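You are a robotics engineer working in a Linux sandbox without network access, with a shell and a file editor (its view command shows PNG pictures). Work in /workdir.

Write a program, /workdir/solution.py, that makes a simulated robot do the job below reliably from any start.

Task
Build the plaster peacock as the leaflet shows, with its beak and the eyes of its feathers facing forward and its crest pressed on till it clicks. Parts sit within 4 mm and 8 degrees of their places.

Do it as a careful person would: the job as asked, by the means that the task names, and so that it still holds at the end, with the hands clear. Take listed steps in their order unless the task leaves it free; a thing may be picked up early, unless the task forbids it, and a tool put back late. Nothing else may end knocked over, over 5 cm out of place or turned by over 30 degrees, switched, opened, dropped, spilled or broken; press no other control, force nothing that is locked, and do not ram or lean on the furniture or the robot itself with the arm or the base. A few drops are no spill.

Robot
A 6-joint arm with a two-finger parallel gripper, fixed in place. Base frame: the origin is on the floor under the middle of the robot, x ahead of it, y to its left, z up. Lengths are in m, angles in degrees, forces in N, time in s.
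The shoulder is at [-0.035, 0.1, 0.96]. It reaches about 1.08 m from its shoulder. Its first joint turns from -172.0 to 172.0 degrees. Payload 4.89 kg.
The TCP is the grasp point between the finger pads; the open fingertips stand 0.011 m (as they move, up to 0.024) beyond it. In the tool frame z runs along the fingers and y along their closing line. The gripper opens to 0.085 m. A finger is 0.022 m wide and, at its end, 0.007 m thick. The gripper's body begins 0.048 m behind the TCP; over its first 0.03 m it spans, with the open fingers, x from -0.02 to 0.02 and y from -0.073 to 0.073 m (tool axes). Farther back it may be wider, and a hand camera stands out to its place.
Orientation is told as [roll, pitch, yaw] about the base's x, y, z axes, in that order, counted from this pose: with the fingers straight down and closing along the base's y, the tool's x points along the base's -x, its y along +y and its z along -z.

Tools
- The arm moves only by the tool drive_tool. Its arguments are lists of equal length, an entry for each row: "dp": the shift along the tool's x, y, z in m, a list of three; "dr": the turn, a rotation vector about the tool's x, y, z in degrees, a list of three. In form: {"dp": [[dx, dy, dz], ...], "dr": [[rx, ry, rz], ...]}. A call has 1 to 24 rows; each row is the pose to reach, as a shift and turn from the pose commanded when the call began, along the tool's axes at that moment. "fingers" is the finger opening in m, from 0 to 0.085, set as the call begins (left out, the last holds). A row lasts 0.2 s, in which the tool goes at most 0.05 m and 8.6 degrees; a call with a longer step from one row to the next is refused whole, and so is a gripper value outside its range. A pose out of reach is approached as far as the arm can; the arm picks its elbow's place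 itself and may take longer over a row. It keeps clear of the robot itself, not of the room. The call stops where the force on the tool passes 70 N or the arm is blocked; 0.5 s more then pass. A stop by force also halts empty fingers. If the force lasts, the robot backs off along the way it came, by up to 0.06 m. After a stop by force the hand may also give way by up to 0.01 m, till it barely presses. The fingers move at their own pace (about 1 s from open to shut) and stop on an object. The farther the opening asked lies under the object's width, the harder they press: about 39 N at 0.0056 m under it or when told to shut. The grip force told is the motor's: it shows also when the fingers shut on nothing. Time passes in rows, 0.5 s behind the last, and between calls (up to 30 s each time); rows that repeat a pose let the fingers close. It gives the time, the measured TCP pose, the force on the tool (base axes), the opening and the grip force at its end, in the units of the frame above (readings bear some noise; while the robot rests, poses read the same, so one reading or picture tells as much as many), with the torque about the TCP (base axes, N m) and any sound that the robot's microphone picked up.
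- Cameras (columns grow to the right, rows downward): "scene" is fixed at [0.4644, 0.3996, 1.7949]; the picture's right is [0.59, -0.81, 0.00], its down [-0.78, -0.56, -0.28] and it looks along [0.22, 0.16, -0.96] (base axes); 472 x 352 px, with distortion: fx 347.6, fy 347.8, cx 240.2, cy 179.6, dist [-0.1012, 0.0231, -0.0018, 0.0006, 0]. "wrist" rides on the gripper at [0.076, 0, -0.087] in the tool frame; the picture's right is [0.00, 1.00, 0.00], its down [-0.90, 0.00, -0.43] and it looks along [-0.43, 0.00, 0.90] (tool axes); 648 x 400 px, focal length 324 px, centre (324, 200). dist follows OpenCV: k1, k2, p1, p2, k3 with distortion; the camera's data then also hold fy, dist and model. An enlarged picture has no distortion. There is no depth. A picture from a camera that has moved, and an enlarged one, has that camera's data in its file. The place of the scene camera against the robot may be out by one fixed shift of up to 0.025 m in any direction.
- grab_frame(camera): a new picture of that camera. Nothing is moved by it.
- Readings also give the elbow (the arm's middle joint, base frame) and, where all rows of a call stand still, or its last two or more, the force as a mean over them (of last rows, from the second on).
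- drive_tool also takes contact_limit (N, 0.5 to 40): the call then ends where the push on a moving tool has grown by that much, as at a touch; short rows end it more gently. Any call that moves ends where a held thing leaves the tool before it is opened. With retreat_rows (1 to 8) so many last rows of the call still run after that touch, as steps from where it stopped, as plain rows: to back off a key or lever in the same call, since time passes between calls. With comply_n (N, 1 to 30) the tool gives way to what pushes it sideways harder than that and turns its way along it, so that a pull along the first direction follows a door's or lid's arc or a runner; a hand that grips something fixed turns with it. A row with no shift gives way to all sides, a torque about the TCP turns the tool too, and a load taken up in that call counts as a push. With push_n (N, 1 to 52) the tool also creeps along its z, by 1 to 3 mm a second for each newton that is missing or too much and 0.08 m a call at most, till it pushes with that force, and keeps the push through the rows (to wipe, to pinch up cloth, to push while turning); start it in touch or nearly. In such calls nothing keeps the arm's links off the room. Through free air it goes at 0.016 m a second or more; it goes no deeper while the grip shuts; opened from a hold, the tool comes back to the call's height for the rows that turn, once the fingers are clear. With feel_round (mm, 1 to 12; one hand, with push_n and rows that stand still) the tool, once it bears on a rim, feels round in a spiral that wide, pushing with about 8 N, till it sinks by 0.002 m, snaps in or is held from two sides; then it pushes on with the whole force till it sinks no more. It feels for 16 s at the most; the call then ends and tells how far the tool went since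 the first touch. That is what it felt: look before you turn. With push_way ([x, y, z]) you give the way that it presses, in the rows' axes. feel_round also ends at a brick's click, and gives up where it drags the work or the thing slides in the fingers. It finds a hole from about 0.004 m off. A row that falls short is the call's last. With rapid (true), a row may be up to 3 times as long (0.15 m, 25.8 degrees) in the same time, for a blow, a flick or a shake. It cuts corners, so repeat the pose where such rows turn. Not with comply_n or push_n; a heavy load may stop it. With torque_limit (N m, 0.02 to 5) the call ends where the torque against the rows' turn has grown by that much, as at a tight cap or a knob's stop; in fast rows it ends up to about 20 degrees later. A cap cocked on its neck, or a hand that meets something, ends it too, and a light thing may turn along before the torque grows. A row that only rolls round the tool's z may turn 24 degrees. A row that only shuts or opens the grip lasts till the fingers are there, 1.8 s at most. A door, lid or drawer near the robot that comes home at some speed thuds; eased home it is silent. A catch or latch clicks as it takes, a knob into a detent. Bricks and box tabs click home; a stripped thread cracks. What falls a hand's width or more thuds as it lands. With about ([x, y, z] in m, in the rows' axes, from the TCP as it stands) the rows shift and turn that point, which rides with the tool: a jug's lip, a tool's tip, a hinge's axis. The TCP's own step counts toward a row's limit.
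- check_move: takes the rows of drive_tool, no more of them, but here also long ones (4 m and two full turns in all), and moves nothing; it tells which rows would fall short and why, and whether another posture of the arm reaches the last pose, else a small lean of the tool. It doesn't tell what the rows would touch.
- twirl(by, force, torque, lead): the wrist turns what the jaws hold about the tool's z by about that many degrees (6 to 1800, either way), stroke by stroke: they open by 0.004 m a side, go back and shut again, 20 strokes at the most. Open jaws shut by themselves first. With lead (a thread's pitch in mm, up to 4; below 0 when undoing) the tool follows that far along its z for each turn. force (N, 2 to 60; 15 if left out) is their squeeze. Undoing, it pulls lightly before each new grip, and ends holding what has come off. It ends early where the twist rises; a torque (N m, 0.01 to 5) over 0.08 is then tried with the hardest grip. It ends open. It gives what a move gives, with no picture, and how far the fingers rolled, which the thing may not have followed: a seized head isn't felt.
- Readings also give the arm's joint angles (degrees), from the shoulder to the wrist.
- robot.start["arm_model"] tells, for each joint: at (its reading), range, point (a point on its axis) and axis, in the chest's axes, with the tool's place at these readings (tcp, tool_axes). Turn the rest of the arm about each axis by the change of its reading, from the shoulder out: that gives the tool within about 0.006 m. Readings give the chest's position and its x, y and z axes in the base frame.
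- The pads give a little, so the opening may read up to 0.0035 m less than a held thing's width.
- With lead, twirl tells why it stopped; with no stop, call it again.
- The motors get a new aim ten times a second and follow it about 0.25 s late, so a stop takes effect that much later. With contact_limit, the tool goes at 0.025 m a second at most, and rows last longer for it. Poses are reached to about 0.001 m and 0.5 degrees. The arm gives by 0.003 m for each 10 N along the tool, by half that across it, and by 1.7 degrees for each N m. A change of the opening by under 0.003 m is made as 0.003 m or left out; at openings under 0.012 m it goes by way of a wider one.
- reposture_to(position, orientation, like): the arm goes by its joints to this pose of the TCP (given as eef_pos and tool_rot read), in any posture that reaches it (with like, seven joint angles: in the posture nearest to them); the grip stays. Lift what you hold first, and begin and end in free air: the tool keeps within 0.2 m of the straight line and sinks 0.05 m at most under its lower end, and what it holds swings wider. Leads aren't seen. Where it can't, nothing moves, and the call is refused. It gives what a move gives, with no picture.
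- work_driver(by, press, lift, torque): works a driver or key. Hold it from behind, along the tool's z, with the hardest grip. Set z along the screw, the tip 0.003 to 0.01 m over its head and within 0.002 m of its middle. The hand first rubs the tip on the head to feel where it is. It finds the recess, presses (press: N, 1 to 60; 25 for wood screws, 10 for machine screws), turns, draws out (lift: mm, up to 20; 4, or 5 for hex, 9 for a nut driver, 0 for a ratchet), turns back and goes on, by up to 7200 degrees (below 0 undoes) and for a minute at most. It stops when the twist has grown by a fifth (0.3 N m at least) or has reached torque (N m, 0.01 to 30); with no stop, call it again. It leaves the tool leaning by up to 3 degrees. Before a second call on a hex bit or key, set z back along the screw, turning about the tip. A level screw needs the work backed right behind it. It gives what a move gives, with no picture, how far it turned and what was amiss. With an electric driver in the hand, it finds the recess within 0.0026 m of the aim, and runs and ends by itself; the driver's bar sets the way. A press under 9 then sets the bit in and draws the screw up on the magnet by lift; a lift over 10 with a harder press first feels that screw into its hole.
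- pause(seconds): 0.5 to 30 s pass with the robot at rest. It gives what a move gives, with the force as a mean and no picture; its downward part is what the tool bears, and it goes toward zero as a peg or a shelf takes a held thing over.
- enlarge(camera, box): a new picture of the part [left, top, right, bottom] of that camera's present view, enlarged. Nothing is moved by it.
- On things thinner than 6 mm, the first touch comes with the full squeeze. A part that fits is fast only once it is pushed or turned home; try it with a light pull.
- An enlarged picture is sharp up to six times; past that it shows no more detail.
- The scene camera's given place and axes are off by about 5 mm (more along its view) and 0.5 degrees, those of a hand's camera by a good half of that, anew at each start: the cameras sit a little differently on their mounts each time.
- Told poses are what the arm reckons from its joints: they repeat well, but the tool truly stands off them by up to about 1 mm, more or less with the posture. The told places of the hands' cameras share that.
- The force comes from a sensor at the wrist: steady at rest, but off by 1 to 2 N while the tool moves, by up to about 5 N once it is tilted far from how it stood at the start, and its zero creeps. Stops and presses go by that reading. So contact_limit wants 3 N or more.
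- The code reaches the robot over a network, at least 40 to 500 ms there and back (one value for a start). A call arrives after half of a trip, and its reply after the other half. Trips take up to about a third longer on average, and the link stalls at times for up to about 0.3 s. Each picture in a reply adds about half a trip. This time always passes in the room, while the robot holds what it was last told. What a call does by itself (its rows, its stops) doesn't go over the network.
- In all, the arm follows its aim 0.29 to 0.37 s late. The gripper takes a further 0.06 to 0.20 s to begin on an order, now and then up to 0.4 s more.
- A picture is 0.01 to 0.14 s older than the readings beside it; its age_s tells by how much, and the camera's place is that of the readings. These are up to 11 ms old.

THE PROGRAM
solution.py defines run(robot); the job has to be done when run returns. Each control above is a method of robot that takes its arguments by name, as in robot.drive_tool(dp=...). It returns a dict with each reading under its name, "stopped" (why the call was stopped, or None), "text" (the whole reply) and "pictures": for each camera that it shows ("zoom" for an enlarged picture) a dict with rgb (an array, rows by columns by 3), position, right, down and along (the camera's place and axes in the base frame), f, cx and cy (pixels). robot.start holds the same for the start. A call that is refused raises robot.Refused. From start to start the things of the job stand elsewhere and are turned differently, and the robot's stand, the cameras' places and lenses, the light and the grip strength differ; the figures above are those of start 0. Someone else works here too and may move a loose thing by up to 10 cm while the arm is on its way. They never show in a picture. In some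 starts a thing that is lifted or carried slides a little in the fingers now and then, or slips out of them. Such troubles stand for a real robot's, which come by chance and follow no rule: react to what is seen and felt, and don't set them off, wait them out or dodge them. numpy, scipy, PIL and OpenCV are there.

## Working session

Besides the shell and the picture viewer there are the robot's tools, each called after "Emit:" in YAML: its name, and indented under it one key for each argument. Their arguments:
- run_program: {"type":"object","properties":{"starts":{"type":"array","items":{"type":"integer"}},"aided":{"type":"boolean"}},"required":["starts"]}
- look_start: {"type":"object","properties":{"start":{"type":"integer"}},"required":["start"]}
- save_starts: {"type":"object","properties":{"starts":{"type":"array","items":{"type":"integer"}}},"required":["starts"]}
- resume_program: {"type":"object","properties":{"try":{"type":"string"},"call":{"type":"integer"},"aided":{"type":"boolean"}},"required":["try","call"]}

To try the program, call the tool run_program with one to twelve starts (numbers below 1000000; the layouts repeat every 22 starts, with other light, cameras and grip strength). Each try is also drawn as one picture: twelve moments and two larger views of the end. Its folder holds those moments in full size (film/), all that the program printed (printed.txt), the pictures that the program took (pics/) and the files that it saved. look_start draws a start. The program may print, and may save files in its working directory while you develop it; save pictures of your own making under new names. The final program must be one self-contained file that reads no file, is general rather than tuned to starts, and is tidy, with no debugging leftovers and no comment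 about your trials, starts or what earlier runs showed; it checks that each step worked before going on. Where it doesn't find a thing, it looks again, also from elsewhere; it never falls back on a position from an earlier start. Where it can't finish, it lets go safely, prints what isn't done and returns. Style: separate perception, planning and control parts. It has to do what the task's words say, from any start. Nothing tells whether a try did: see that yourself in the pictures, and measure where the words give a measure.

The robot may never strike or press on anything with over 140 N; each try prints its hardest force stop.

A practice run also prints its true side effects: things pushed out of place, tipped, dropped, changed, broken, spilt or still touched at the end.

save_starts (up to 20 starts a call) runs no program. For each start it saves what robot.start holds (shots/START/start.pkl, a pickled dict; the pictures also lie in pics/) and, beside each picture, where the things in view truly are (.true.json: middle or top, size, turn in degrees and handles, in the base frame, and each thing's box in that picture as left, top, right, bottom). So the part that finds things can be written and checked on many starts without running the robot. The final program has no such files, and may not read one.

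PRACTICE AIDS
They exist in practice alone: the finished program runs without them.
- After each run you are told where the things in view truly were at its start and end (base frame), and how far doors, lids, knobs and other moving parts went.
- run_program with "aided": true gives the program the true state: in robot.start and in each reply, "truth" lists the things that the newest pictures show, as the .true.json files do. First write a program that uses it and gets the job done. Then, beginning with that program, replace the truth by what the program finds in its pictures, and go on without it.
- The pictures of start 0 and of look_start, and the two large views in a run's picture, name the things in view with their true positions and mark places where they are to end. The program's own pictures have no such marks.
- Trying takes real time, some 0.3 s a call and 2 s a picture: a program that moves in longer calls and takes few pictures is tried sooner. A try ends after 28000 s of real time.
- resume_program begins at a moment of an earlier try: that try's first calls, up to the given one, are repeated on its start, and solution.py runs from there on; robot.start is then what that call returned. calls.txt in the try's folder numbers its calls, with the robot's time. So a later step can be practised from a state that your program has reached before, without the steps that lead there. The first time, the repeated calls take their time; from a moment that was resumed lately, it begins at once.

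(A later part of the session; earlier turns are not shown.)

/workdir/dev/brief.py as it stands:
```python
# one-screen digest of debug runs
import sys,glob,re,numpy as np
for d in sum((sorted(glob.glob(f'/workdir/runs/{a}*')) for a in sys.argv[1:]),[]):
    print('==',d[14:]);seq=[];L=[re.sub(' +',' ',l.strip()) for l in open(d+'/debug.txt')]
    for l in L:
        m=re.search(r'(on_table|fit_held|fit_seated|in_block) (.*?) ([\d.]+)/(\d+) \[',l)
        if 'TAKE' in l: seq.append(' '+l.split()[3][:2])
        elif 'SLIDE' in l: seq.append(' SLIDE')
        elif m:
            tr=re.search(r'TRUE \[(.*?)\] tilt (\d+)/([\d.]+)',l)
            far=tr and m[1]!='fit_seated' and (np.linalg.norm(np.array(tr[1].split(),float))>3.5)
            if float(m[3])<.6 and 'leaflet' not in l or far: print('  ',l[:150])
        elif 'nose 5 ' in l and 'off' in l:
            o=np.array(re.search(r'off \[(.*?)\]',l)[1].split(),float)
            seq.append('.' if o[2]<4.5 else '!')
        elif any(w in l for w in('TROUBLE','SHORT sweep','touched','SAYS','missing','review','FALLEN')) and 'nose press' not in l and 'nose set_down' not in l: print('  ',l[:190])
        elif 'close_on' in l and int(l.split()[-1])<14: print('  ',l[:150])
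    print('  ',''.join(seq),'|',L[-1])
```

Emit:
run_program:
  starts: [233,235,236,237,239,240,241,245]
  aided: true

```text
start 233: the program ran to its end; ended at 1843 s after 926 calls; force stops 0; side effects: none; picture: runs/035_start233/film.png
truly, at the start (base frame, m): peacock plinth middle [0.504, 0.593, 0.788], turned 53.0 degrees; peacock body middle [0.245, 0.672, 0.761], turned 18.0 degrees; peacock neck middle [0.75, 0.269, 0.784], turned -110.0 degrees; green tail feather middle [0.328, 0.76, 0.81], turned -66.0 degrees; yellow tail feather middle [0.672, 0.394, 0.81], turned -21.0 degrees; pink tail feather middle [0.279, 0.87, 0.81], turned -66.0 degrees; purple tail feather middle [0.728, 0.373, 0.81], turned -21.0 degrees; pink tail feather middle [0.616, 0.416, 0.81], turned -21.0 degrees; yellow tail feather middle [0.352, 0.705, 0.81], turned -66.0 degrees; green tail feather middle [0.304, 0.815, 0.81], turned -66.0 degrees; peacock crest middle [0.902, 0.508, 0.749], turned 162.0 degrees
truly, at the end (base frame, m): peacock plinth middle [0.561, 0.623, 0.788], turned 103.0 degrees; peacock body middle [0.573, 0.625, 0.784], turned 104.0 degrees; peacock neck middle [0.589, 0.629, 0.832], turned 104.0 degrees; green tail feather middle [0.541, 0.529, 0.821], turned 103.0 degrees; yellow tail feather middle [0.535, 0.55, 0.848], turned 103.0 degrees; pink tail feather middle [0.512, 0.648, 0.866], turned 103.0 degrees; purple tail feather middle [0.523, 0.613, 0.872], turned 104.0 degrees; pink tail feather middle [0.527, 0.577, 0.866], turned 103.0 degrees; yellow tail feather middle [0.505, 0.676, 0.848], turned 103.0 degrees; green tail feather middle [0.501, 0.697, 0.821], turned 103.0 degrees; peacock crest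 middle [0.872, 0.532, 0.748], turned -124.0 degrees
Trouble: the yellow feather has slipped out of the fingers.
Trouble: the yellow feather has slipped out of the fingers.
Trouble: the yellow feather has slipped out of the fingers.
Trouble: the body has slipped out of the fingers.
Trouble: the neck has slipped out of the fingers.
Trouble: the neck has slipped out of the fingers.
Trouble: the neck is hard to make out in the fingers.
Trouble: the neck has slipped out of the fingers.
The neck has been moved.
The crest has been moved.
Trouble: the crest has slipped out of the fingers.
Trouble: the crest is not where it was.
Trouble: the crest is not where it was.
Trouble: the crest is not where it was.
Trouble: the crest is not where it was.
Not done: crest.

start 235: the program ran to its end; ended at 1775 s after 909 calls; force stops 0; side effects: none; picture: runs/035_start235/film.png
truly, at the start (base frame, m): peacock plinth middle [0.519, 0.586, 0.788], turned 70.0 degrees; peacock body middle [0.612, 0.397, 0.761], turned -13.0 degrees; peacock neck middle [0.562, 0.32, 0.784], turned -84.0 degrees; green tail feather middle [0.277, 0.698, 0.81], turned -78.0 degrees; yellow tail feather middle [0.753, 0.416, 0.81], turned -40.0 degrees; pink tail feather middle [0.251, 0.815, 0.81], turned -78.0 degrees; purple tail feather middle [0.8, 0.378, 0.81], turned -40.0 degrees; pink tail feather middle [0.707, 0.454, 0.81], turned -40.0 degrees; yellow tail feather middle [0.29, 0.639, 0.81], turned -78.0 degrees; green tail feather middle [0.264, 0.756, 0.81], turned -78.0 degrees; peacock crest middle [0.632, 0.265, 0.749], turned -85.0 degrees
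truly, at the end (base frame, m): peacock plinth middle [0.491, 0.558, 0.788], turned 91.0 degrees; peacock body middle [0.502, 0.558, 0.784], turned 91.0 degrees; peacock neck middle [0.519, 0.558, 0.832], turned 91.0 degrees; green tail feather middle [0.448, 0.644, 0.821], turned 91.0 degrees; yellow tail feather middle [0.449, 0.493, 0.848], turned 91.0 degrees; pink tail feather middle [0.449, 0.522, 0.866], turned 91.0 degrees; purple tail feather middle [0.449, 0.558, 0.872], turned 91.0 degrees; pink tail feather middle [0.448, 0.594, 0.866], turned 91.0 degrees; yellow tail feather middle [0.448, 0.623, 0.848], turned 91.0 degrees; green tail feather middle [0.45, 0.472, 0.821], turned 91.0 degrees; peacock crest middle [0.59, 0.454, 0.748], turned -27.0 degrees
Trouble: the green feather has slipped out of the fingers.
Trouble: the yellow feather has slipped out of the fingers.
Trouble: the yellow feather has slipped out of the fingers.
Trouble: there is no way to take the yellow feather.
Trouble: the body has slipped out of the fingers.
Trouble: the neck has slipped out of the fingers.
Trouble: the crest has slipped out of the fingers.
Trouble: the crest is not where it was.
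Trouble: the crest is not where it was.
Trouble: the crest is not where it was.
Trouble: the crest is not where it was.
Not done: crest.

start 236: the program ran to its end; ended at 1070 s after 556 calls; force stops 0; side effects: none; picture: runs/035_start236/film.png
truly, at the start (base frame, m): peacock plinth middle [0.541, 0.62, 0.788], turned 55.0 degrees; peacock body middle [0.253, 0.725, 0.761], turned -165.0 degrees; peacock neck middle [0.828, 0.454, 0.784], turned 36.0 degrees; green tail feather middle [0.373, 0.788, 0.81], turned -32.0 degrees; yellow tail feather middle [0.761, 0.374, 0.81], turned -28.0 degrees; pink tail feather middle [0.271, 0.851, 0.81], turned -32.0 degrees; purple tail feather middle [0.815, 0.346, 0.81], turned -28.0 degrees; pink tail feather middle [0.708, 0.402, 0.81], turned -28.0 degrees; yellow tail feather middle [0.424, 0.757, 0.81], turned -32.0 degrees; green tail feather middle [0.322, 0.82, 0.81], turned -32.0 degrees; peacock crest middle [0.511, 0.413, 0.749], turned -75.0 degrees
truly, at the end (base frame, m): peacock plinth middle [0.511, 0.561, 0.788], turned 95.0 degrees; peacock body middle [0.522, 0.561, 0.784], turned 95.0 degrees; peacock neck middle [0.539, 0.563, 0.832], turned 95.0 degrees; green tail feather middle [0.476, 0.471, 0.821], turned 95.0 degrees; yellow tail feather middle [0.464, 0.622, 0.848], turned 95.0 degrees; pink tail feather middle [0.466, 0.593, 0.866], turned 95.0 degrees; purple tail feather middle [0.469, 0.557, 0.872], turned 95.0 degrees; pink tail feather middle [0.471, 0.521, 0.866], turned 95.0 degrees; yellow tail feather middle [0.475, 0.492, 0.848], turned 95.0 degrees; green tail feather middle [0.462, 0.643, 0.821], turned 95.0 degrees; peacock crest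 middle [0.533, 0.563, 0.879], turned -56.0 degrees
Trouble: the neck has slipped out of the fingers.
The neck has been moved.
Trouble: the neck has slipped out of the fingers.
The peacock is built.

start 237: the program ran to its end; ended at 1490 s after 748 calls; force stops 0; side effects: pk body broken; picture: runs/035_start237/film.png
truly, at the start (base frame, m): peacock plinth middle [0.555, 0.551, 0.788], turned 33.0 degrees; peacock body middle [0.285, 0.698, 0.761], turned 30.0 degrees; peacock neck middle [0.75, 0.522, 0.784], turned -69.0 degrees; green tail feather middle [0.406, 0.788, 0.81], turned -49.0 degrees; yellow tail feather middle [0.737, 0.344, 0.81], turned -64.0 degrees; pink tail feather middle [0.328, 0.879, 0.81], turned -49.0 degrees; purple tail feather middle [0.763, 0.29, 0.81], turned -64.0 degrees; pink tail feather middle [0.711, 0.398, 0.81], turned -64.0 degrees; yellow tail feather middle [0.445, 0.743, 0.81], turned -49.0 degrees; green tail feather middle [0.367, 0.834, 0.81], turned -49.0 degrees; peacock crest middle [0.622, 0.317, 0.749], turned 168.0 degrees
truly, at the end (base frame, m): peacock plinth middle [0.512, 0.506, 0.788], turned 3.0 degrees; peacock body middle [2.668, 5.717, -59.999], turned -60.0 degrees; peacock neck middle [0.75, 0.522, 0.784], turned -69.0 degrees; green tail feather middle [0.596, 0.553, 0.821], turned 3.0 degrees; yellow tail feather middle [0.445, 0.544, 0.848], turned 3.0 degrees; pink tail feather middle [0.546, 0.551, 0.866], turned 3.0 degrees; purple tail feather middle [0.51, 0.548, 0.872], turned 4.0 degrees; pink tail feather middle [0.474, 0.548, 0.866], turned 3.0 degrees; yellow tail feather middle [0.575, 0.552, 0.848], turned 3.0 degrees; green tail feather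 middle [0.424, 0.543, 0.821], turned 3.0 degrees; peacock crest middle [0.622, 0.317, 0.749], turned 168.0 degrees
Trouble: the green feather has slipped out of the fingers.
Trouble: the green feather has slipped out of the fingers.
Trouble: there is no way to take the yellow feather.
Trouble: the green feather has slipped out of the fingers.
Trouble: the body has slipped out of the fingers.
Trouble: no body is to be seen.
Trouble: no body is to be seen.
Trouble: no body is to be seen.
Trouble: no body is to be seen.
Not done: body, neck, crest.

start 239: the program ran to its end; ended at 1656 s after 835 calls; force stops 0; side effects: none; picture: runs/035_start239/film.png
truly, at the start (base frame, m): peacock plinth middle [0.619, 0.511, 0.788], turned -127.0 degrees; peacock body middle [0.507, 0.368, 0.761], turned 3.0 degrees; peacock neck middle [0.393, 0.427, 0.784], turned 3.0 degrees; green tail feather middle [0.392, 0.713, 0.81], turned -62.0 degrees; yellow tail feather middle [0.735, 0.233, 0.81], turned -35.0 degrees; pink tail feather middle [0.335, 0.818, 0.81], turned -62.0 degrees; purple tail feather middle [0.785, 0.199, 0.81], turned -35.0 degrees; pink tail feather middle [0.686, 0.268, 0.81], turned -35.0 degrees; yellow tail feather middle [0.42, 0.66, 0.81], turned -62.0 degrees; green tail feather middle [0.363, 0.765, 0.81], turned -62.0 degrees; peacock crest middle [0.785, 0.51, 0.749], turned -41.0 degrees
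truly, at the end (base frame, m): peacock plinth middle [0.572, 0.498, 0.788], turned -176.0 degrees; peacock body middle [0.57, 0.51, 0.784], turned -176.0 degrees; peacock neck middle [0.569, 0.527, 0.832], turned -175.0 degrees; green tail feather middle [0.489, 0.45, 0.821], turned -176.0 degrees; yellow tail feather middle [0.51, 0.451, 0.848], turned -176.0 degrees; pink tail feather middle [0.611, 0.459, 0.866], turned -176.0 degrees; purple tail feather middle [0.575, 0.458, 0.872], turned -176.0 degrees; pink tail feather middle [0.539, 0.453, 0.866], turned -176.0 degrees; yellow tail feather middle [0.64, 0.461, 0.848], turned -176.0 degrees; green tail feather middle [0.661, 0.463, 0.821], turned -176.0 degrees; peacock crest middle [0.569, 0.521, 0.879], turned 31.0 degrees
Trouble: the yellow feather has slipped out of the fingers.
Trouble: the yellow feather has slipped out of the fingers.
Trouble: the yellow feather has slipped out of the fingers.
Trouble: the neck has slipped out of the fingers.
Trouble: the crest has slipped out of the fingers.
Trouble: the neck is not where it was.
Trouble: the neck is not where it was.
Trouble: there is no way to put the crest down.
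Trouble: the crest is not where it was.
The peacock is built.

start 240: the program ran to its end; ended at 724 s after 402 calls; force stops 0; side effects: none; picture: runs/035_start240/film.png
truly, at the start (base frame, m): peacock plinth middle [0.54, 0.655, 0.788], turned 52.0 degrees; peacock body middle [0.507, 0.849, 0.761], turned -171.0 degrees; peacock neck middle [0.505, 0.48, 0.784], turned -160.0 degrees; green tail feather middle [0.346, 0.827, 0.81], turned -26.0 degrees; yellow tail feather middle [0.761, 0.462, 0.81], turned -45.0 degrees; pink tail feather middle [0.238, 0.88, 0.81], turned -26.0 degrees; purple tail feather middle [0.803, 0.42, 0.81], turned -45.0 degrees; pink tail feather middle [0.718, 0.504, 0.81], turned -45.0 degrees; yellow tail feather middle [0.4, 0.801, 0.81], turned -26.0 degrees; green tail feather middle [0.292, 0.853, 0.81], turned -26.0 degrees; peacock crest middle [0.715, 0.37, 0.749], turned 147.0 degrees
truly, at the end (base frame, m): peacock plinth middle [0.465, 0.611, 0.788], turned 102.0 degrees; peacock body middle [0.507, 0.849, 0.761], turned -171.0 degrees; peacock neck middle [0.505, 0.48, 0.784], turned -160.0 degrees; green tail feather middle [0.442, 0.518, 0.821], turned 102.0 degrees; yellow tail feather middle [0.761, 0.462, 0.81], turned -45.0 degrees; pink tail feather middle [0.238, 0.88, 0.81], turned -26.0 degrees; purple tail feather middle [0.803, 0.42, 0.81], turned -45.0 degrees; pink tail feather middle [0.718, 0.504, 0.81], turned -45.0 degrees; yellow tail feather middle [0.4, 0.801, 0.81], turned -26.0 degrees; green tail feather middle [0.821, 0.348, 0.755], turned -134.0 degrees; peacock crest middle [0.715, 0.37, 0.749], turned 147.0 degrees
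Trouble: the green feather has slipped out of the fingers.
Trouble: the green feather has slipped out of the fingers.
Trouble: the green feather has slipped out of the fingers.
Trouble: there is no way to take the green feather.
Trouble: there is no way to take the green feather.
Trouble: there is no way to take the green feather.
Trouble: there is no way to take the green feather.
Not done: green feather, yellow feather, pink feather, purple feather, body, neck, crest.

start 241: the program ran to its end; ended at 1299 s after 536 calls; force stops 0; side effects: none; picture: runs/035_start241/film.png
truly, at the start (base frame, m): peacock plinth middle [0.454, 0.628, 0.788], turned -149.0 degrees; peacock body middle [0.169, 0.762, 0.761], turned -98.0 degrees; peacock neck middle [0.75, 0.268, 0.784], turned -50.0 degrees; green tail feather middle [0.307, 0.835, 0.81], turned -32.0 degrees; yellow tail feather middle [0.717, 0.498, 0.81], turned -32.0 degrees; pink tail feather middle [0.205, 0.898, 0.81], turned -32.0 degrees; purple tail feather middle [0.768, 0.467, 0.81], turned -32.0 degrees; pink tail feather middle [0.666, 0.53, 0.81], turned -32.0 degrees; yellow tail feather middle [0.358, 0.803, 0.81], turned -32.0 degrees; green tail feather middle [0.256, 0.866, 0.81], turned -32.0 degrees; peacock crest middle [0.511, 0.398, 0.749], turned 0.0 degrees; drying block middle [0.692, 0.514, 0.755], turned -32.0 degrees
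truly, at the end (base frame, m): peacock plinth middle [0.408, 0.644, 0.788], turned -170.0 degrees; peacock body middle [0.169, 0.762, 0.761], turned -98.0 degrees; peacock neck middle [0.75, 0.268, 0.784], turned -50.0 degrees; green tail feather middle [0.33, 0.588, 0.821], turned -170.0 degrees; yellow tail feather middle [0.394, 0.634, 0.766], turned 84.0 degrees; pink tail feather middle [0.205, 0.898, 0.81], turned -32.0 degrees; purple tail feather middle [0.768, 0.466, 0.81], turned -32.0 degrees; pink tail feather middle [0.667, 0.53, 0.81], turned -32.0 degrees; yellow tail feather middle [0.351, 0.592, 0.848], turned -170.0 degrees; green tail feather middle [0.5, 0.617, 0.821], turned -170.0 degrees; peacock crest middle [0.511, 0.398, 0.749], turned 0.0 degrees
Trouble: the green feather has slipped out of the fingers.
Trouble: the yellow feather has slipped out of the fingers.
Trouble: the yellow feather has slipped out of the fingers.
Trouble: there is no way to take the yellow feather.
Trouble: there is no way to take the yellow feather.
Trouble: there is no way to take the yellow feather.
Trouble: there is no way to take the yellow feather.
Not done: yellow feather, pink feather, purple feather, body, neck, crest.

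start 245: the program ran to its end; ended at 1922 s after 889 calls; force stops 0; side effects: none; picture: runs/035_start245/film.png
truly, at the start (base frame, m): peacock plinth middle [0.46, 0.601, 0.788], turned -45.0 degrees; peacock body middle [0.435, 0.433, 0.761], turned -113.0 degrees; peacock neck middle [0.572, 0.376, 0.784], turned -83.0 degrees; green tail feather middle [0.353, 0.842, 0.81], turned -20.0 degrees; yellow tail feather middle [0.751, 0.474, 0.81], turned -37.0 degrees; pink tail feather middle [0.24, 0.884, 0.81], turned -20.0 degrees; purple tail feather middle [0.799, 0.438, 0.81], turned -37.0 degrees; pink tail feather middle [0.703, 0.51, 0.81], turned -37.0 degrees; yellow tail feather middle [0.409, 0.822, 0.81], turned -20.0 degrees; green tail feather middle [0.297, 0.863, 0.81], turned -20.0 degrees; peacock crest middle [0.54, 0.427, 0.749], turned -114.0 degrees; drying block middle [0.727, 0.492, 0.755], turned -37.0 degrees
truly, at the end (base frame, m): peacock plinth middle [0.46, 0.601, 0.788], turned -45.0 degrees; peacock body middle [0.452, 0.593, 0.784], turned -45.0 degrees; peacock neck middle [0.44, 0.581, 0.832], turned -44.0 degrees; green tail feather middle [0.551, 0.569, 0.821], turned -45.0 degrees; yellow tail feather middle [0.444, 0.676, 0.848], turned -45.0 degrees; pink tail feather middle [0.464, 0.656, 0.866], turned -45.0 degrees; purple tail feather middle [0.49, 0.63, 0.872], turned -45.0 degrees; pink tail feather middle [0.515, 0.605, 0.866], turned -45.0 degrees; yellow tail feather middle [0.536, 0.584, 0.848], turned -45.0 degrees; green tail feather middle [0.429, 0.691, 0.821], turned -45.0 degrees; peacock crest middle [0.454, 0.543, 0.77], turned 119.0 degrees
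Trouble: the green feather has slipped out of the fingers.
Trouble: the green feather has slipped out of the fingers.
Trouble: the fingers got no proper hold of the green feather.
Trouble: the green feather has slipped out of the fingers.
Trouble: the body has slipped out of the fingers.
Trouble: the body is not where it was.
Trouble: the body has slipped out of the fingers.
Trouble: the neck has slipped out of the fingers.
Trouble: the crest has slipped out of the fingers.
Trouble: there is no way to take the crest.
Trouble: there is no way to take the crest.
Trouble: there is no way to take the crest.
Trouble: there is no way to take the crest.
Not done: crest.
```

```bash
cd /workdir && python dev/brief.py 035_start233 035_start235 035_start236 035_start237 | grep -v "missing \[\]" | cut -c1-175
```

```text
== 035_start233
   186 c63 #[29] fit_held green feather 0.94/72 [ 0.2 -0.4 -0.1 0.4 -0. 0.6] TRUE [-3.5 -0.2 -2.3] tilt 1/0.8
   213 c70 #[31] fit_held green feather 0.93/85 [ 1. 0.2 -0.1 0.2 -0.5 0. ] TRUE [-1.9 0.8 -6.5] tilt 59/60.4
   219 c72 #[32] fit_held green feather 0.89/85 [-0.1 -0. 0. 0. 0.1 0.1] TRUE [-1.8 1.4 -6.7] tilt 58/59.9
   252 c82 TROUBLE a pose is out of reach
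   252 c82 TROUBLE a pose is out of reach
   252 c82 TROUBLE a pose is out of reach
   252 c82 TROUBLE a pose is out of reach
   348 c114 review green feather [ 1.4 0.3 -0.2 0. -0.1 0.3] TRUE [-0.9 1.5 -0.4] tilt 0/0.1
   434 c140 TROUBLE a pose is out of reach
   434 c140 TROUBLE a pose is out of reach
   434 c140 TROUBLE a pose is out of reach
   434 c140 TROUBLE a pose is out of reach
   484 c157 TROUBLE (test) DROP yellow feather [419.8 644.4 882.7] up 0.97
   487 c159 TROUBLE the yellow feather has slipped out of the fingers
   497 c164 TROUBLE a pose is out of reach
   497 c164 TROUBLE a pose is out of reach
   497 c164 TROUBLE a pose is out of reach
   497 c164 TROUBLE a pose is out of reach
   630 c213 TROUBLE (test) DROP yellow feather [405.3 662. 821.7] up 0.33
   633 c215 TROUBLE the yellow feather has slipped out of the fingers
   646 c220 TROUBLE a pose is out of reach
   646 c220 TROUBLE a pose is out of reach
   646 c220 TROUBLE a pose is out of reach
   646 c220 TROUBLE a pose is out of reach
   725 c250 #[97, 98, 99] FALLEN yellow feather 0.94 from [384.5 625.2 775.3] at [390. 639.5 761.9] yaw -156 up [-0. -1. -0.3] TRUE [ 0.3 1.4 -1.5] tilt 107/106.4
   849 c283 TROUBLE (test) DROP yellow feather [305.9 813.4 855.4] up 1.00
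   853 c285 TROUBLE the yellow feather has slipped out of the fingers
   865 c290 TROUBLE a pose is out of reach
   865 c290 TROUBLE a pose is out of reach
   865 c290 TROUBLE a pose is out of reach
   865 c290 TROUBLE a pose is out of reach
   997 c327 #[128] fit_held yellow feather 0.92/79 [ 1.3 -0.1 -0. -0.1 -0.7 0.1] TRUE [-0.9 1.8 -4.6] tilt 40/40.3
   1004 c329 #[129] fit_held yellow feather 0.94/80 [ 0.2 -0. -0. -0. -0.1 0.1] TRUE [-1.5 1. -5.1] tilt 40/40.1
   1031 c334 TROUBLE a pose is out of reach
   1031 c334 TROUBLE a pose is out of reach
   1031 c334 TROUBLE a pose is out of reach
   1031 c334 TROUBLE a pose is out of reach
   1107 c362 #[141] on_table plinth 0.99/88 [-0.5 0. -0.1 -0.1 0. -0.1] TRUE [ 3.4 1. -0.1] tilt 0/0.1
   1136 c368 TROUBLE a pose is out of reach
   1136 c368 TROUBLE a pose is out of reach
   1136 c368 TROUBLE a pose is out of reach
   1136 c368 TROUBLE a pose is out of reach
   1236 c398 TROUBLE a pose is out of reach
   1236 c398 TROUBLE a pose is out of reach
   1236 c398 TROUBLE a pose is out of reach
   1236 c398 TROUBLE a pose is out of reach
   1309 c421 #[156] fit_held pink feather 0.80/82 [-2.6 -0.1 -0.1 -0.1 1.4 0.1] TRUE [ 3.3 0.5 -5.7] tilt 20/21.5
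   1315 c423 #[157] fit_held pink feather 0.85/82 [-0.2 -0. -0. -0. 0.1 0. ] TRUE [ 2.6 0.9 -5.7] tilt 18/19.9
   1344 c428 TROUBLE a pose is out of reach
   1344 c428 TROUBLE a pose is out of reach
   1344 c428 TROUBLE a pose is out of reach
   1344 c428 TROUBLE a pose is out of reach
   1405 c449 #[164] fit_held purple feather 0.83/72 [-7.2 0.1 0.1 0. 3.8 0. ] TRUE [ 4.9 0.1 -6.1] tilt 4/4.3
   1410 c451 #[165] fit_held purple feather 0.83/71 [ 0.6 0.1 0. 0. -0.3 0. ] TRUE [ 4.4 0.5 -6.2] tilt 0/0.4
   1436 c456 TROUBLE a pose is out of reach
   1436 c456 TROUBLE a pose is out of reach
   1436 c456 TROUBLE a pose is out of reach
   1436 c456 TROUBLE a pose is out of reach
   1467 c469 #[169] on_table body 0.99/128 [-1. -2.2 1. 0.3 0.1 0.2] TRUE [-0.4 3.3 -1.6] tilt 0/0.3
   1482 c475 #[170] fit_held body 0.94/133 [-0.2 -0.8 -0.3 -0.4 -0.6 0.4] TRUE [-0.5 4.3 -0.6] tilt 0/0.0
   1518 c478 TROUBLE (test) DROP body [ 545.6 576.9 1029.7] up 1.00
   1520 c479 SAYS ['heard: thud']
   1523 c480 TROUBLE the body has slipped out of the fingers
   1541 c486 TROUBLE a pose is out of reach
   1541 c486 TROUBLE a pose is out of reach
   1541 c486 TROUBLE a pose is out of reach
   1541 c486 TROUBLE a pose is out of reach
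   1625 c511 #[184, 185, 186] FALLEN body 0.94 from [660.5 592.9 750.5] at [621.5 568.2 783.8] yaw -49 up [0. 0. 1.] TRUE [-1.7 0.8 0.2] tilt 0/0.7
   1741 c539 #[194] on_table body 0.99/128 [-1.5 -3.9 1.1 0.3 -0. -1.7] TRUE [ 0.4 4. -0.8] tilt 0/0.3
   1746 c542 #[196] on_table body 0.99/128 [-0. -0.2 1.3 0.2 -0. -0.1] TRUE [ 0.4 4.2 -1. ] tilt 0/0.2
   1760 c548 #[197] fit_held body 0.92/134 [-0.2 -0.6 0.3 -0.1 -0.4 -0. ] TRUE [ 0.1 4.7 -1.2] tilt 0/0.2
   1787 c554 #[199] fit_held body 0.75/135 [-0. 0.5 -0.1 0.3 0. -0. ] TRUE [ 2. 3.4 -1.3] tilt 1/0.5
   1797 c556 #[200] fit_held body 0.75/135 [-0.1 0.2 -0. 0.1 -0.1 0. ] TRUE [ 2.2 3.4 -0.6] tilt 1/0.0
   1822 c561 TROUBLE a pose is out of reach
   1822 c561 TROUBLE a pose is out of reach
   1822 c561 TROUBLE a pose is out of reach
   1822 c561 TROUBLE a pose is out of reach
   1846 c569 SHORT sweep 19 [ 1.1 -0.4 3.1 -0.2 0.3 0.2] [ 10.4 40.9 74.7 115.5 89.6 30.7]
   1880 c580 TROUBLE (test) DROP neck [643. 556.3 894.4] up 1.00
   1882 c581 SAYS ['heard: thud']
   1884 c582 TROUBLE the neck has slipped out of the fingers
   1903 c588 TROUBLE a pose is out of reach
   1903 c588 TROUBLE a pose is out of reach
   1903 c588 TROUBLE a pose is out of reach
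   1903 c588 TROUBLE a pose is out of reach
   1981 c615 #[220] fit_held neck 0.97/124 [ -2.4 -5.8 1.9 -11.3 2.9 2.1] TRUE [ 1.1 1.8 -3.2] tilt 91/91.4
   1995 c616 SAYS ['stopped in row 8: the held thing left the tool; the commanded pose is now the measured one']
   1995 c616 TROUBLE the arm was held up: stopped in row 8: the held thing left the tool; the commanded pose is now the measured one
   1995 c616 TROUBLE the neck has slipped out of the fingers
   2016 c623 TROUBLE a pose is out of reach
   2016 c623 TROUBLE a pose is out of reach
   2016 c623 TROUBLE a pose is out of reach
   2016 c623 TROUBLE a pose is out of reach
   2078 c645 #[231, 232, 233] FALLEN neck 0.95 from [683. 556.6 763. ] at [683.7 564.4 749.8] yaw 98 up [ 1. 0.1 -0. ] TRUE [-0.6 -1.9 -0.1] tilt 91/91.2
   2159 c661 #[238] fit_held neck 0.87/144 [ 0.4 -5.3 -0. -9.7 -2.5 1.1] TRUE [-2.3 1.1 -3.1] tilt 94/92.4
   2176 c664 #[240] fit_held neck 0.91/143 [-0.1 0. -0.1 0. -0.2 0. ] TRUE [-2.4 1. -2.9] tilt 93/91.5
   2206 c675 SAYS ['stopped in row 2: the held thing left the tool; the commanded pose is now the measured one']
   2218 c678 #[243] fit_held neck 0.17/112 [ 5.6 1.9 -5. 0.5 -8.9 -1.7] TRUE [0.3 3.8 1.3] tilt 91/100.2
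   2218 c678 TROUBLE the neck is hard to make out in the fingers
   2236 c680 SHORT sweep 5 [-0.8 -0.3 -3.6 0.4 -0.8 0. ] [ 41.4 28.5 89.4 137.8 86.4 -10.9]
   2239 c681 SAYS ['stopped in row 4: the held thing left the tool; the commanded pose is now the measured one']
   2239 c681 TROUBLE the arm was held up: stopped in row 4: the held thing left the tool; the commanded pose is now the measured one
   2239 c681 TROUBLE the neck has slipped out of the fingers
   2242 c682 SAYS ['heard: thud']
   2251 c686 TROUBLE a pose is out of reach
   2251 c686 TROUBLE a pose is out of reach
   2251 c686 TROUBLE a pose is out of reach
   2251 c686 TROUBLE a pose is out of reach
   2672 c798 TROUBLE a pose is out of reach
   2672 c798 TROUBLE a pose is out of reach
   2672 c798 TROUBLE a pose is out of reach
   2672 c798 TROUBLE a pose is out of reach
   2729 c820 TROUBLE (test) DROP crest [876.2 529.6 799.9] up 0.98
   2731 c822 TROUBLE the crest has slipped out of the fingers
   2754 c830 TROUBLE a pose is out of reach
   2754 c830 TROUBLE a pose is out of reach
   2754 c830 TROUBLE a pose is out of reach
   2754 c830 TROUBLE a pose is out of reach
   2816 c848 #[297] on_table crest 0.05/180 [-2.6 -0. 5.1 0.6 4.4 0.6] TRUE [ 1.8 1. -12.9] tilt 81/82.8
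   2816 c848 TROUBLE the crest is not where it was
   2837 c855 TROUBLE a pose is out of reach
   2837 c855 TROUBLE a pose is out of reach
   2837 c855 TROUBLE a pose is out of reach
   2837 c855 TROUBLE a pose is out of reach
   2900 c873 #[307] on_table crest 0.35/190 [-1.6 0.6 -3.9 -0. -0.6 -0.1] TRUE [ 1.4 0.4 -4.5] tilt 81/82.8
   2900 c873 TROUBLE the crest is not where it was
   2919 c880 TROUBLE a pose is out of reach
   2919 c880 TROUBLE a pose is out of reach
   2919 c880 TROUBLE a pose is out of reach
   2919 c880 TROUBLE a pose is out of reach
   2975 c898 #[317] on_table crest 0.34/192 [-1.2 0.7 -4.3 0.3 1.8 0.2] TRUE [ 1.2 0.3 -4.1] tilt 81/82.8
   2975 c898 TROUBLE the crest is not where it was
   2995 c905 TROUBLE a pose is out of reach
   2995 c905 TROUBLE a pose is out of reach
   2995 c905 TROUBLE a pose is out of reach
   2995 c905 TROUBLE a pose is out of reach
   3057 c923 #[327] on_table crest 0.13/189 [ -1.9 0.4 0.8 -1.4 -10.6 -1.4] TRUE [ 0.9 0.8 -9.7] tilt 81/82.7
   3057 c923 TROUBLE the crest is not where it was
    SLIDE gr!. gr. gr. ye SLIDE ye ye ye ye! ye. pi. pi! pu! bo bo bo. ne ne ne ne ne ne ne ne. cr cr cr cr cr | 3066 c926 END
== 035_start235
   227 c77 TROUBLE a pose is out of reach
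   276 c95 TROUBLE (test) DROP green feather [615.2 536.2 889.5] up 1.00
   279 c96 SAYS ['heard: thud']
   280 c97 TROUBLE the green feather has slipped out of the fingers
   292 c102 TROUBLE a pose is out of reach
   425 c150 TROUBLE a pose is out of reach
   436 c155 review green feather [-0.2 1. 0.1 -0.1 0.1 -0. ] TRUE [-0. -0.4 0.4] tilt 0/0.1
   502 c177 TROUBLE a pose is out of reach
   551 c194 TROUBLE (test) DROP yellow feather [434.6 494. 910.6] up 0.83
   556 c196 TROUBLE the yellow feather has slipped out of the fingers
   569 c202 TROUBLE a pose is out of reach
   649 c234 #[95, 96, 97] FALLEN yellow feather 0.90 from [405.1 479.4 774.6] at [410. 481.9 788.2] yaw -108 up [ 0.4 -0.5 0.8] TRUE [-0.2 0. -0.2] tilt 41/41.0
   667 c236 SHORT sweep 15 [ 1.5 2.2 0.8 -0.4 0. 0.2] [ 21.4 48.7 56.2 104.6 90.2 -118.9]
   698 c247 TROUBLE (test) DROP yellow feather [550.1 465.2 933.2] up 0.86
   700 c248 SAYS ['heard: thud, thud']
   702 c249 TROUBLE the yellow feather has slipped out of the fingers
   712 c254 TROUBLE a pose is out of reach
   796 c286 #[121, 122, 123] FALLEN yellow feather 0.90 from [405.7 479. 774.6] at [410.4 482. 788.2] yaw -108 up [ 0.4 -0.5 0.8] TRUE [-0. -0.2 -0.4] tilt 41/41.1
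   983 c335 review yellow feather [-0.9 1. 0.7 -0.2 0.1 0.7] TRUE [ 0.3 -0.1 0.2] tilt 0/0.2
   1055 c358 TROUBLE a pose is out of reach
   1073 c364 TROUBLE there is no way to take the yellow feather
   1085 c369 TROUBLE a pose is out of reach
   1162 c400 #[165, 166, 167] FALLEN yellow feather 0.94 from [367.8 454.6 774.6] at [379.7 457.4 744.3] yaw -95 up [-0. -1. 0.] TRUE [0.4 0.3 0.3] tilt 90/89.3
   1345 c456 review yellow feather [ 0.2 -1.4 0.9 -13.4 -0.5 -0.9] TRUE [-0.2 -0.2 1.5] tilt 12/13.3
   1429 c484 review yellow feather [ 0.5 0.3 0.4 -0. 0.1 1.4] TRUE [0.3 0.1 0.2] tilt 0/0.2
   1498 c507 TROUBLE a pose is out of reach
   1582 c535 TROUBLE a pose is out of reach
   1666 c563 TROUBLE a pose is out of reach
   1688 c571 SHORT sweep 13 [ 0.7 -1.8 -1.7 0.1 0.3 -0.2] [ 21.1 49.6 56.2 111. 98.9 -120. ]
   1760 c591 TROUBLE a pose is out of reach
   1803 c609 #[223] fit_held body 0.92/145 [ 1.8 -0.2 -0.2 -0.4 -0.5 0.2] TRUE [-0.9 3.5 -0.7] tilt 0/0.1
   1812 c610 TROUBLE (test) DROP body [512.7 550.8 853. ] up 1.00
   1816 c612 TROUBLE the body has slipped out of the fingers
   1832 c620 TROUBLE a pose is out of reach
   1903 c646 #[238, 239, 240] FALLEN body 0.88 from [582.5 421.7 749.8] at [567.4 426.7 763.4] yaw -47 up [-0.9 -0. -0.4] TRUE [-0.7 0. 0.2] tilt 114/114.6
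   2124 c709 TROUBLE a pose is out of reach
   2167 c726 TROUBLE (test) DROP neck [563. 374.8 835.1] up 1.00
   2171 c728 TROUBLE the neck has slipped out of the fingers
   2183 c735 TROUBLE a pose is out of reach
   2283 c772 TROUBLE a pose is out of reach
   2344 c792 TROUBLE (test) DROP crest [585.7 446.5 857.6] up 1.00
   2347 c793 SAYS ['heard: thud']
   2348 c794 TROUBLE the crest has slipped out of the fingers
   2364 c801 TROUBLE a pose is out of reach
   2413 c820 #[296] on_table crest 0.22/119 [-2.9 0.8 8.7 -1.4 10.1 -1.3] TRUE [ 2.1 -1.7 -10.3] tilt 81/82.8
   2413 c820 TROUBLE the crest is not where it was
   2434 c829 TROUBLE a pose is out of reach
   2487 c849 #[308] on_table crest 0.21/125 [-2.5 0.7 8.1 -1.7 12.3 -1.6] TRUE [ 2.3 -1.5 -10. ] tilt 81/82.7
   2487 c849 TROUBLE the crest is not where it was
   2507 c858 TROUBLE a pose is out of reach
   2563 c878 #[320] on_table crest 0.18/116 [-3.4 0.4 7.4 -1.7 12.3 -1.6] TRUE [ 2.3 -1.5 -10.1] tilt 81/82.8
   2563 c878 TROUBLE the crest is not where it was
   2585 c887 TROUBLE a pose is out of reach
   2639 c906 #[331] on_table crest 0.21/124 [-3.1 0.5 7.5 -1.6 12.1 -1.6] TRUE [ 2.3 -1.5 -9.8] tilt 81/82.7
   2639 c906 TROUBLE the crest is not where it was
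    SLIDE gr. gr gr. gr. ye ye ye ye. ye. ye ye ye. ye. ye. pi. pi. pu. bo bo bo bo. ne ne. cr cr cr cr cr | 2649 c909 END
== 035_start236
   200 c70 #[31] fit_held green feather 0.84/68 [-4.5 -0.1 0. -0. 2.3 -0.1] TRUE [ 0.6 0.7 -4.6] tilt 57/57.5
   204 c72 #[32] fit_held green feather 0.85/68 [ 0.9 0. 0. 0. -0.5 -0.3] TRUE [ 0.9 1. -4.6] tilt 60/60.9
   223 c77 TROUBLE a pose is out of reach
   313 c108 review green feather [-0.2 0.4 0. 5.1 0.1 1.4] TRUE [ 0.4 -1. -0.6] tilt 5/5.1
   401 c136 TROUBLE a pose is out of reach
   498 c168 TROUBLE a pose is out of reach
   564 c192 #[68] fit_held yellow feather 0.90/80 [ 5.7 0. 0.6 0.2 -2.9 0.3] TRUE [ 2.2 0.1 -6.3] tilt 36/36.9
   569 c194 #[69] fit_held yellow feather 0.86/80 [ 0.2 -0.1 0. -0.1 -0.1 -0.3] TRUE [ 2. 0. -5.3] tilt 39/39.7
   596 c200 TROUBLE a pose is out of reach
   680 c228 TROUBLE a pose is out of reach
   777 c259 TROUBLE a pose is out of reach
   813 c274 #[91] fit_held purple feather 0.92/66 [ 2.6 -0.4 -0. -0.2 -1.4 -0.4] TRUE [-1.7 0.1 -5. ] tilt 2/1.6
   839 c278 #[93] fit_held purple feather 0.91/66 [-0.3 0.1 0. 0.1 0.2 0.1] TRUE [-1.8 0.4 -5.1] tilt 0/0.3
   846 c280 #[94] fit_held purple feather 0.88/66 [ 0.1 0. -0. 0. -0.1 -0. ] TRUE [-2. -0.3 -5.1] tilt 0/0.4
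   870 c285 TROUBLE a pose is out of reach
   1019 c322 TROUBLE a pose is out of reach
   1060 c340 TROUBLE (test) DROP neck [755.6 505.6 845.7] up 1.00
   1064 c342 TROUBLE the neck has slipped out of the fingers
   1083 c348 TROUBLE a pose is out of reach
   1320 c419 SAYS ['stopped in row 9: the held thing left the tool; the commanded pose is now the measured one']
   1320 c419 TROUBLE the neck has slipped out of the fingers
   1340 c427 TROUBLE a pose is out of reach
   1596 c505 #[166] fit_held neck 0.83/89 [ 0.2 -0.3 0.1 2.4 -0.2 0.2] TRUE [-0.9 1.6 -3.7] tilt 2/2.1
   1619 c510 TROUBLE a pose is out of reach
   1707 c537 TROUBLE a pose is out of reach
   1740 c548 SAYS ['heard: snap']
   1744 c549 TROUBLE a pose is out of reach
    SLIDE gr. gr. gr. ye. ye! pi. pi. pu! bo. ne ne ne ne ne ne ne!. cr. | 1767 c556 END
== 035_start237
   255 c92 TROUBLE (test) DROP green feather [404.7 787.8 983.7] up 1.00
   257 c93 SAYS ['heard: thud']
   259 c94 TROUBLE the green feather has slipped out of the fingers
   356 c132 TROUBLE (test) DROP green feather [461.6 758.1 969.4] up 1.00
   357 c133 SAYS ['heard: thud']
   359 c134 TROUBLE the green feather has slipped out of the fingers
   428 c162 TROUBLE a pose is out of reach
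   442 c166 TROUBLE a pose is out of reach
   452 c169 #[70, 71, 72] FALLEN green feather 0.08 from [467.8 890.1 774.6] at [461.6 903.8 770.9] yaw 170 up [ 0.3 -0.8 0.6] TRUE [133.3 23.5 40.9] tilt 0/56.6
   491 c182 #[75, 76, 77] FALLEN green feather 0.31 from [450.5 829.3 774.6] at [467.4 751.3 835.2] yaw -128 up [-0.3 0. 0.9] TRUE [ 14. -12.3 -1.4] tilt 14/19.9
   513 c190 SHORT sweep 18 [ 0.8 1.1 -2.5 0. -0.1 -0. ] [ 57.3 38.3 53.6 90.8 90.9 -37.9]
   558 c207 #[87, 88, 89] FALLEN green feather 0.86 from [442.3 773.3 774.6] at [450.1 747.6 829.3] yaw -49 up [0. 0.2 1. ] TRUE [-1.1 0.7 -0.5] tilt 14/13.8
   562 c207 TROUBLE there is no way to take the yellow feather
   633 c235 TROUBLE a pose is out of reach
   646 c239 TROUBLE a pose is out of reach
   657 c242 #[107, 108, 109] FALLEN green feather 0.06 from [464. 862.6 774.6] at [470.9 850.6 768.1] yaw -105 up [0.5 0.1 0.8] TRUE [120.1 4.7 -5.5] tilt 14/33.6
   657 c242 TROUBLE a pose is out of reach
   657 c242 TROUBLE a pose is out of reach
   657 c242 TROUBLE a pose is out of reach
   657 c242 TROUBLE a pose is out of reach
   677 c248 #[110, 111, 112] FALLEN green feather 0.90 from [442.7 889.1 774.6] at [449.9 747.1 828.8] yaw -49 up [0. 0.2 1. ] TRUE [-1.4 1.3 -0.1] tilt 14/13.9
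   735 c270 TROUBLE a pose is out of reach
   741 c273 review green feather [ 0.1 0.2 0.1 -0.2 0.2 -0.5] TRUE [0.8 1.8 0.4] tilt 0/0.2
   775 c285 TROUBLE (test) DROP green feather [490.7 768. 860.7] up 0.97
   779 c287 TROUBLE the green feather has slipped out of the fingers
   1016 c360 review green feather [-0.8 -0. 0.4 -0. 0.4 0.1] TRUE [0.4 0.2 0.4] tilt 0/0.4
   1099 c389 review green feather [ 1.8 -0. 0.3 -0.6 -4.3 0.3] TRUE [-0.9 0.3 0.8] tilt 4/4.5
   1656 c582 TROUBLE (test) DROP body [ 453.2 399.7 1077. ] up 0.97
   1658 c583 SAYS ['heard: crash, thud']
   1660 c584 TROUBLE the body has slipped out of the fingers
   1740 c613 SHORT sweep 18 [ 0.3 -0.2 -2.9 0.1 -0.1 0.2] [ 57.3 38.5 53.3 90.7 90.9 -37.7]
   1770 c625 missing ['blue'] blocks 2 corr [-1.1 1.9 -5.9 -0.4 -0.1 -0.1]
   1770 c625 TROUBLE no body is to be seen
   1869 c665 missing ['blue'] blocks 2 corr [-1.1 1.9 -5.9 -0.4 -0.1 -0.1]
   1869 c665 TROUBLE no body is to be seen
   1969 c707 missing ['blue'] blocks 2 corr [-1.1 1.9 -5.9 -0.4 -0.1 -0.1]
   1969 c707 TROUBLE no body is to be seen
   2066 c747 missing ['blue'] blocks 2 corr [-1.1 1.9 -5.9 -0.4 -0.1 -0.1]
   2066 c747 TROUBLE no body is to be seen
    SLIDE gr. gr gr ye gr. gr gr gr. gr. gr. ye. ye. pi. pi. pu. bo | 2071 c748 END
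```

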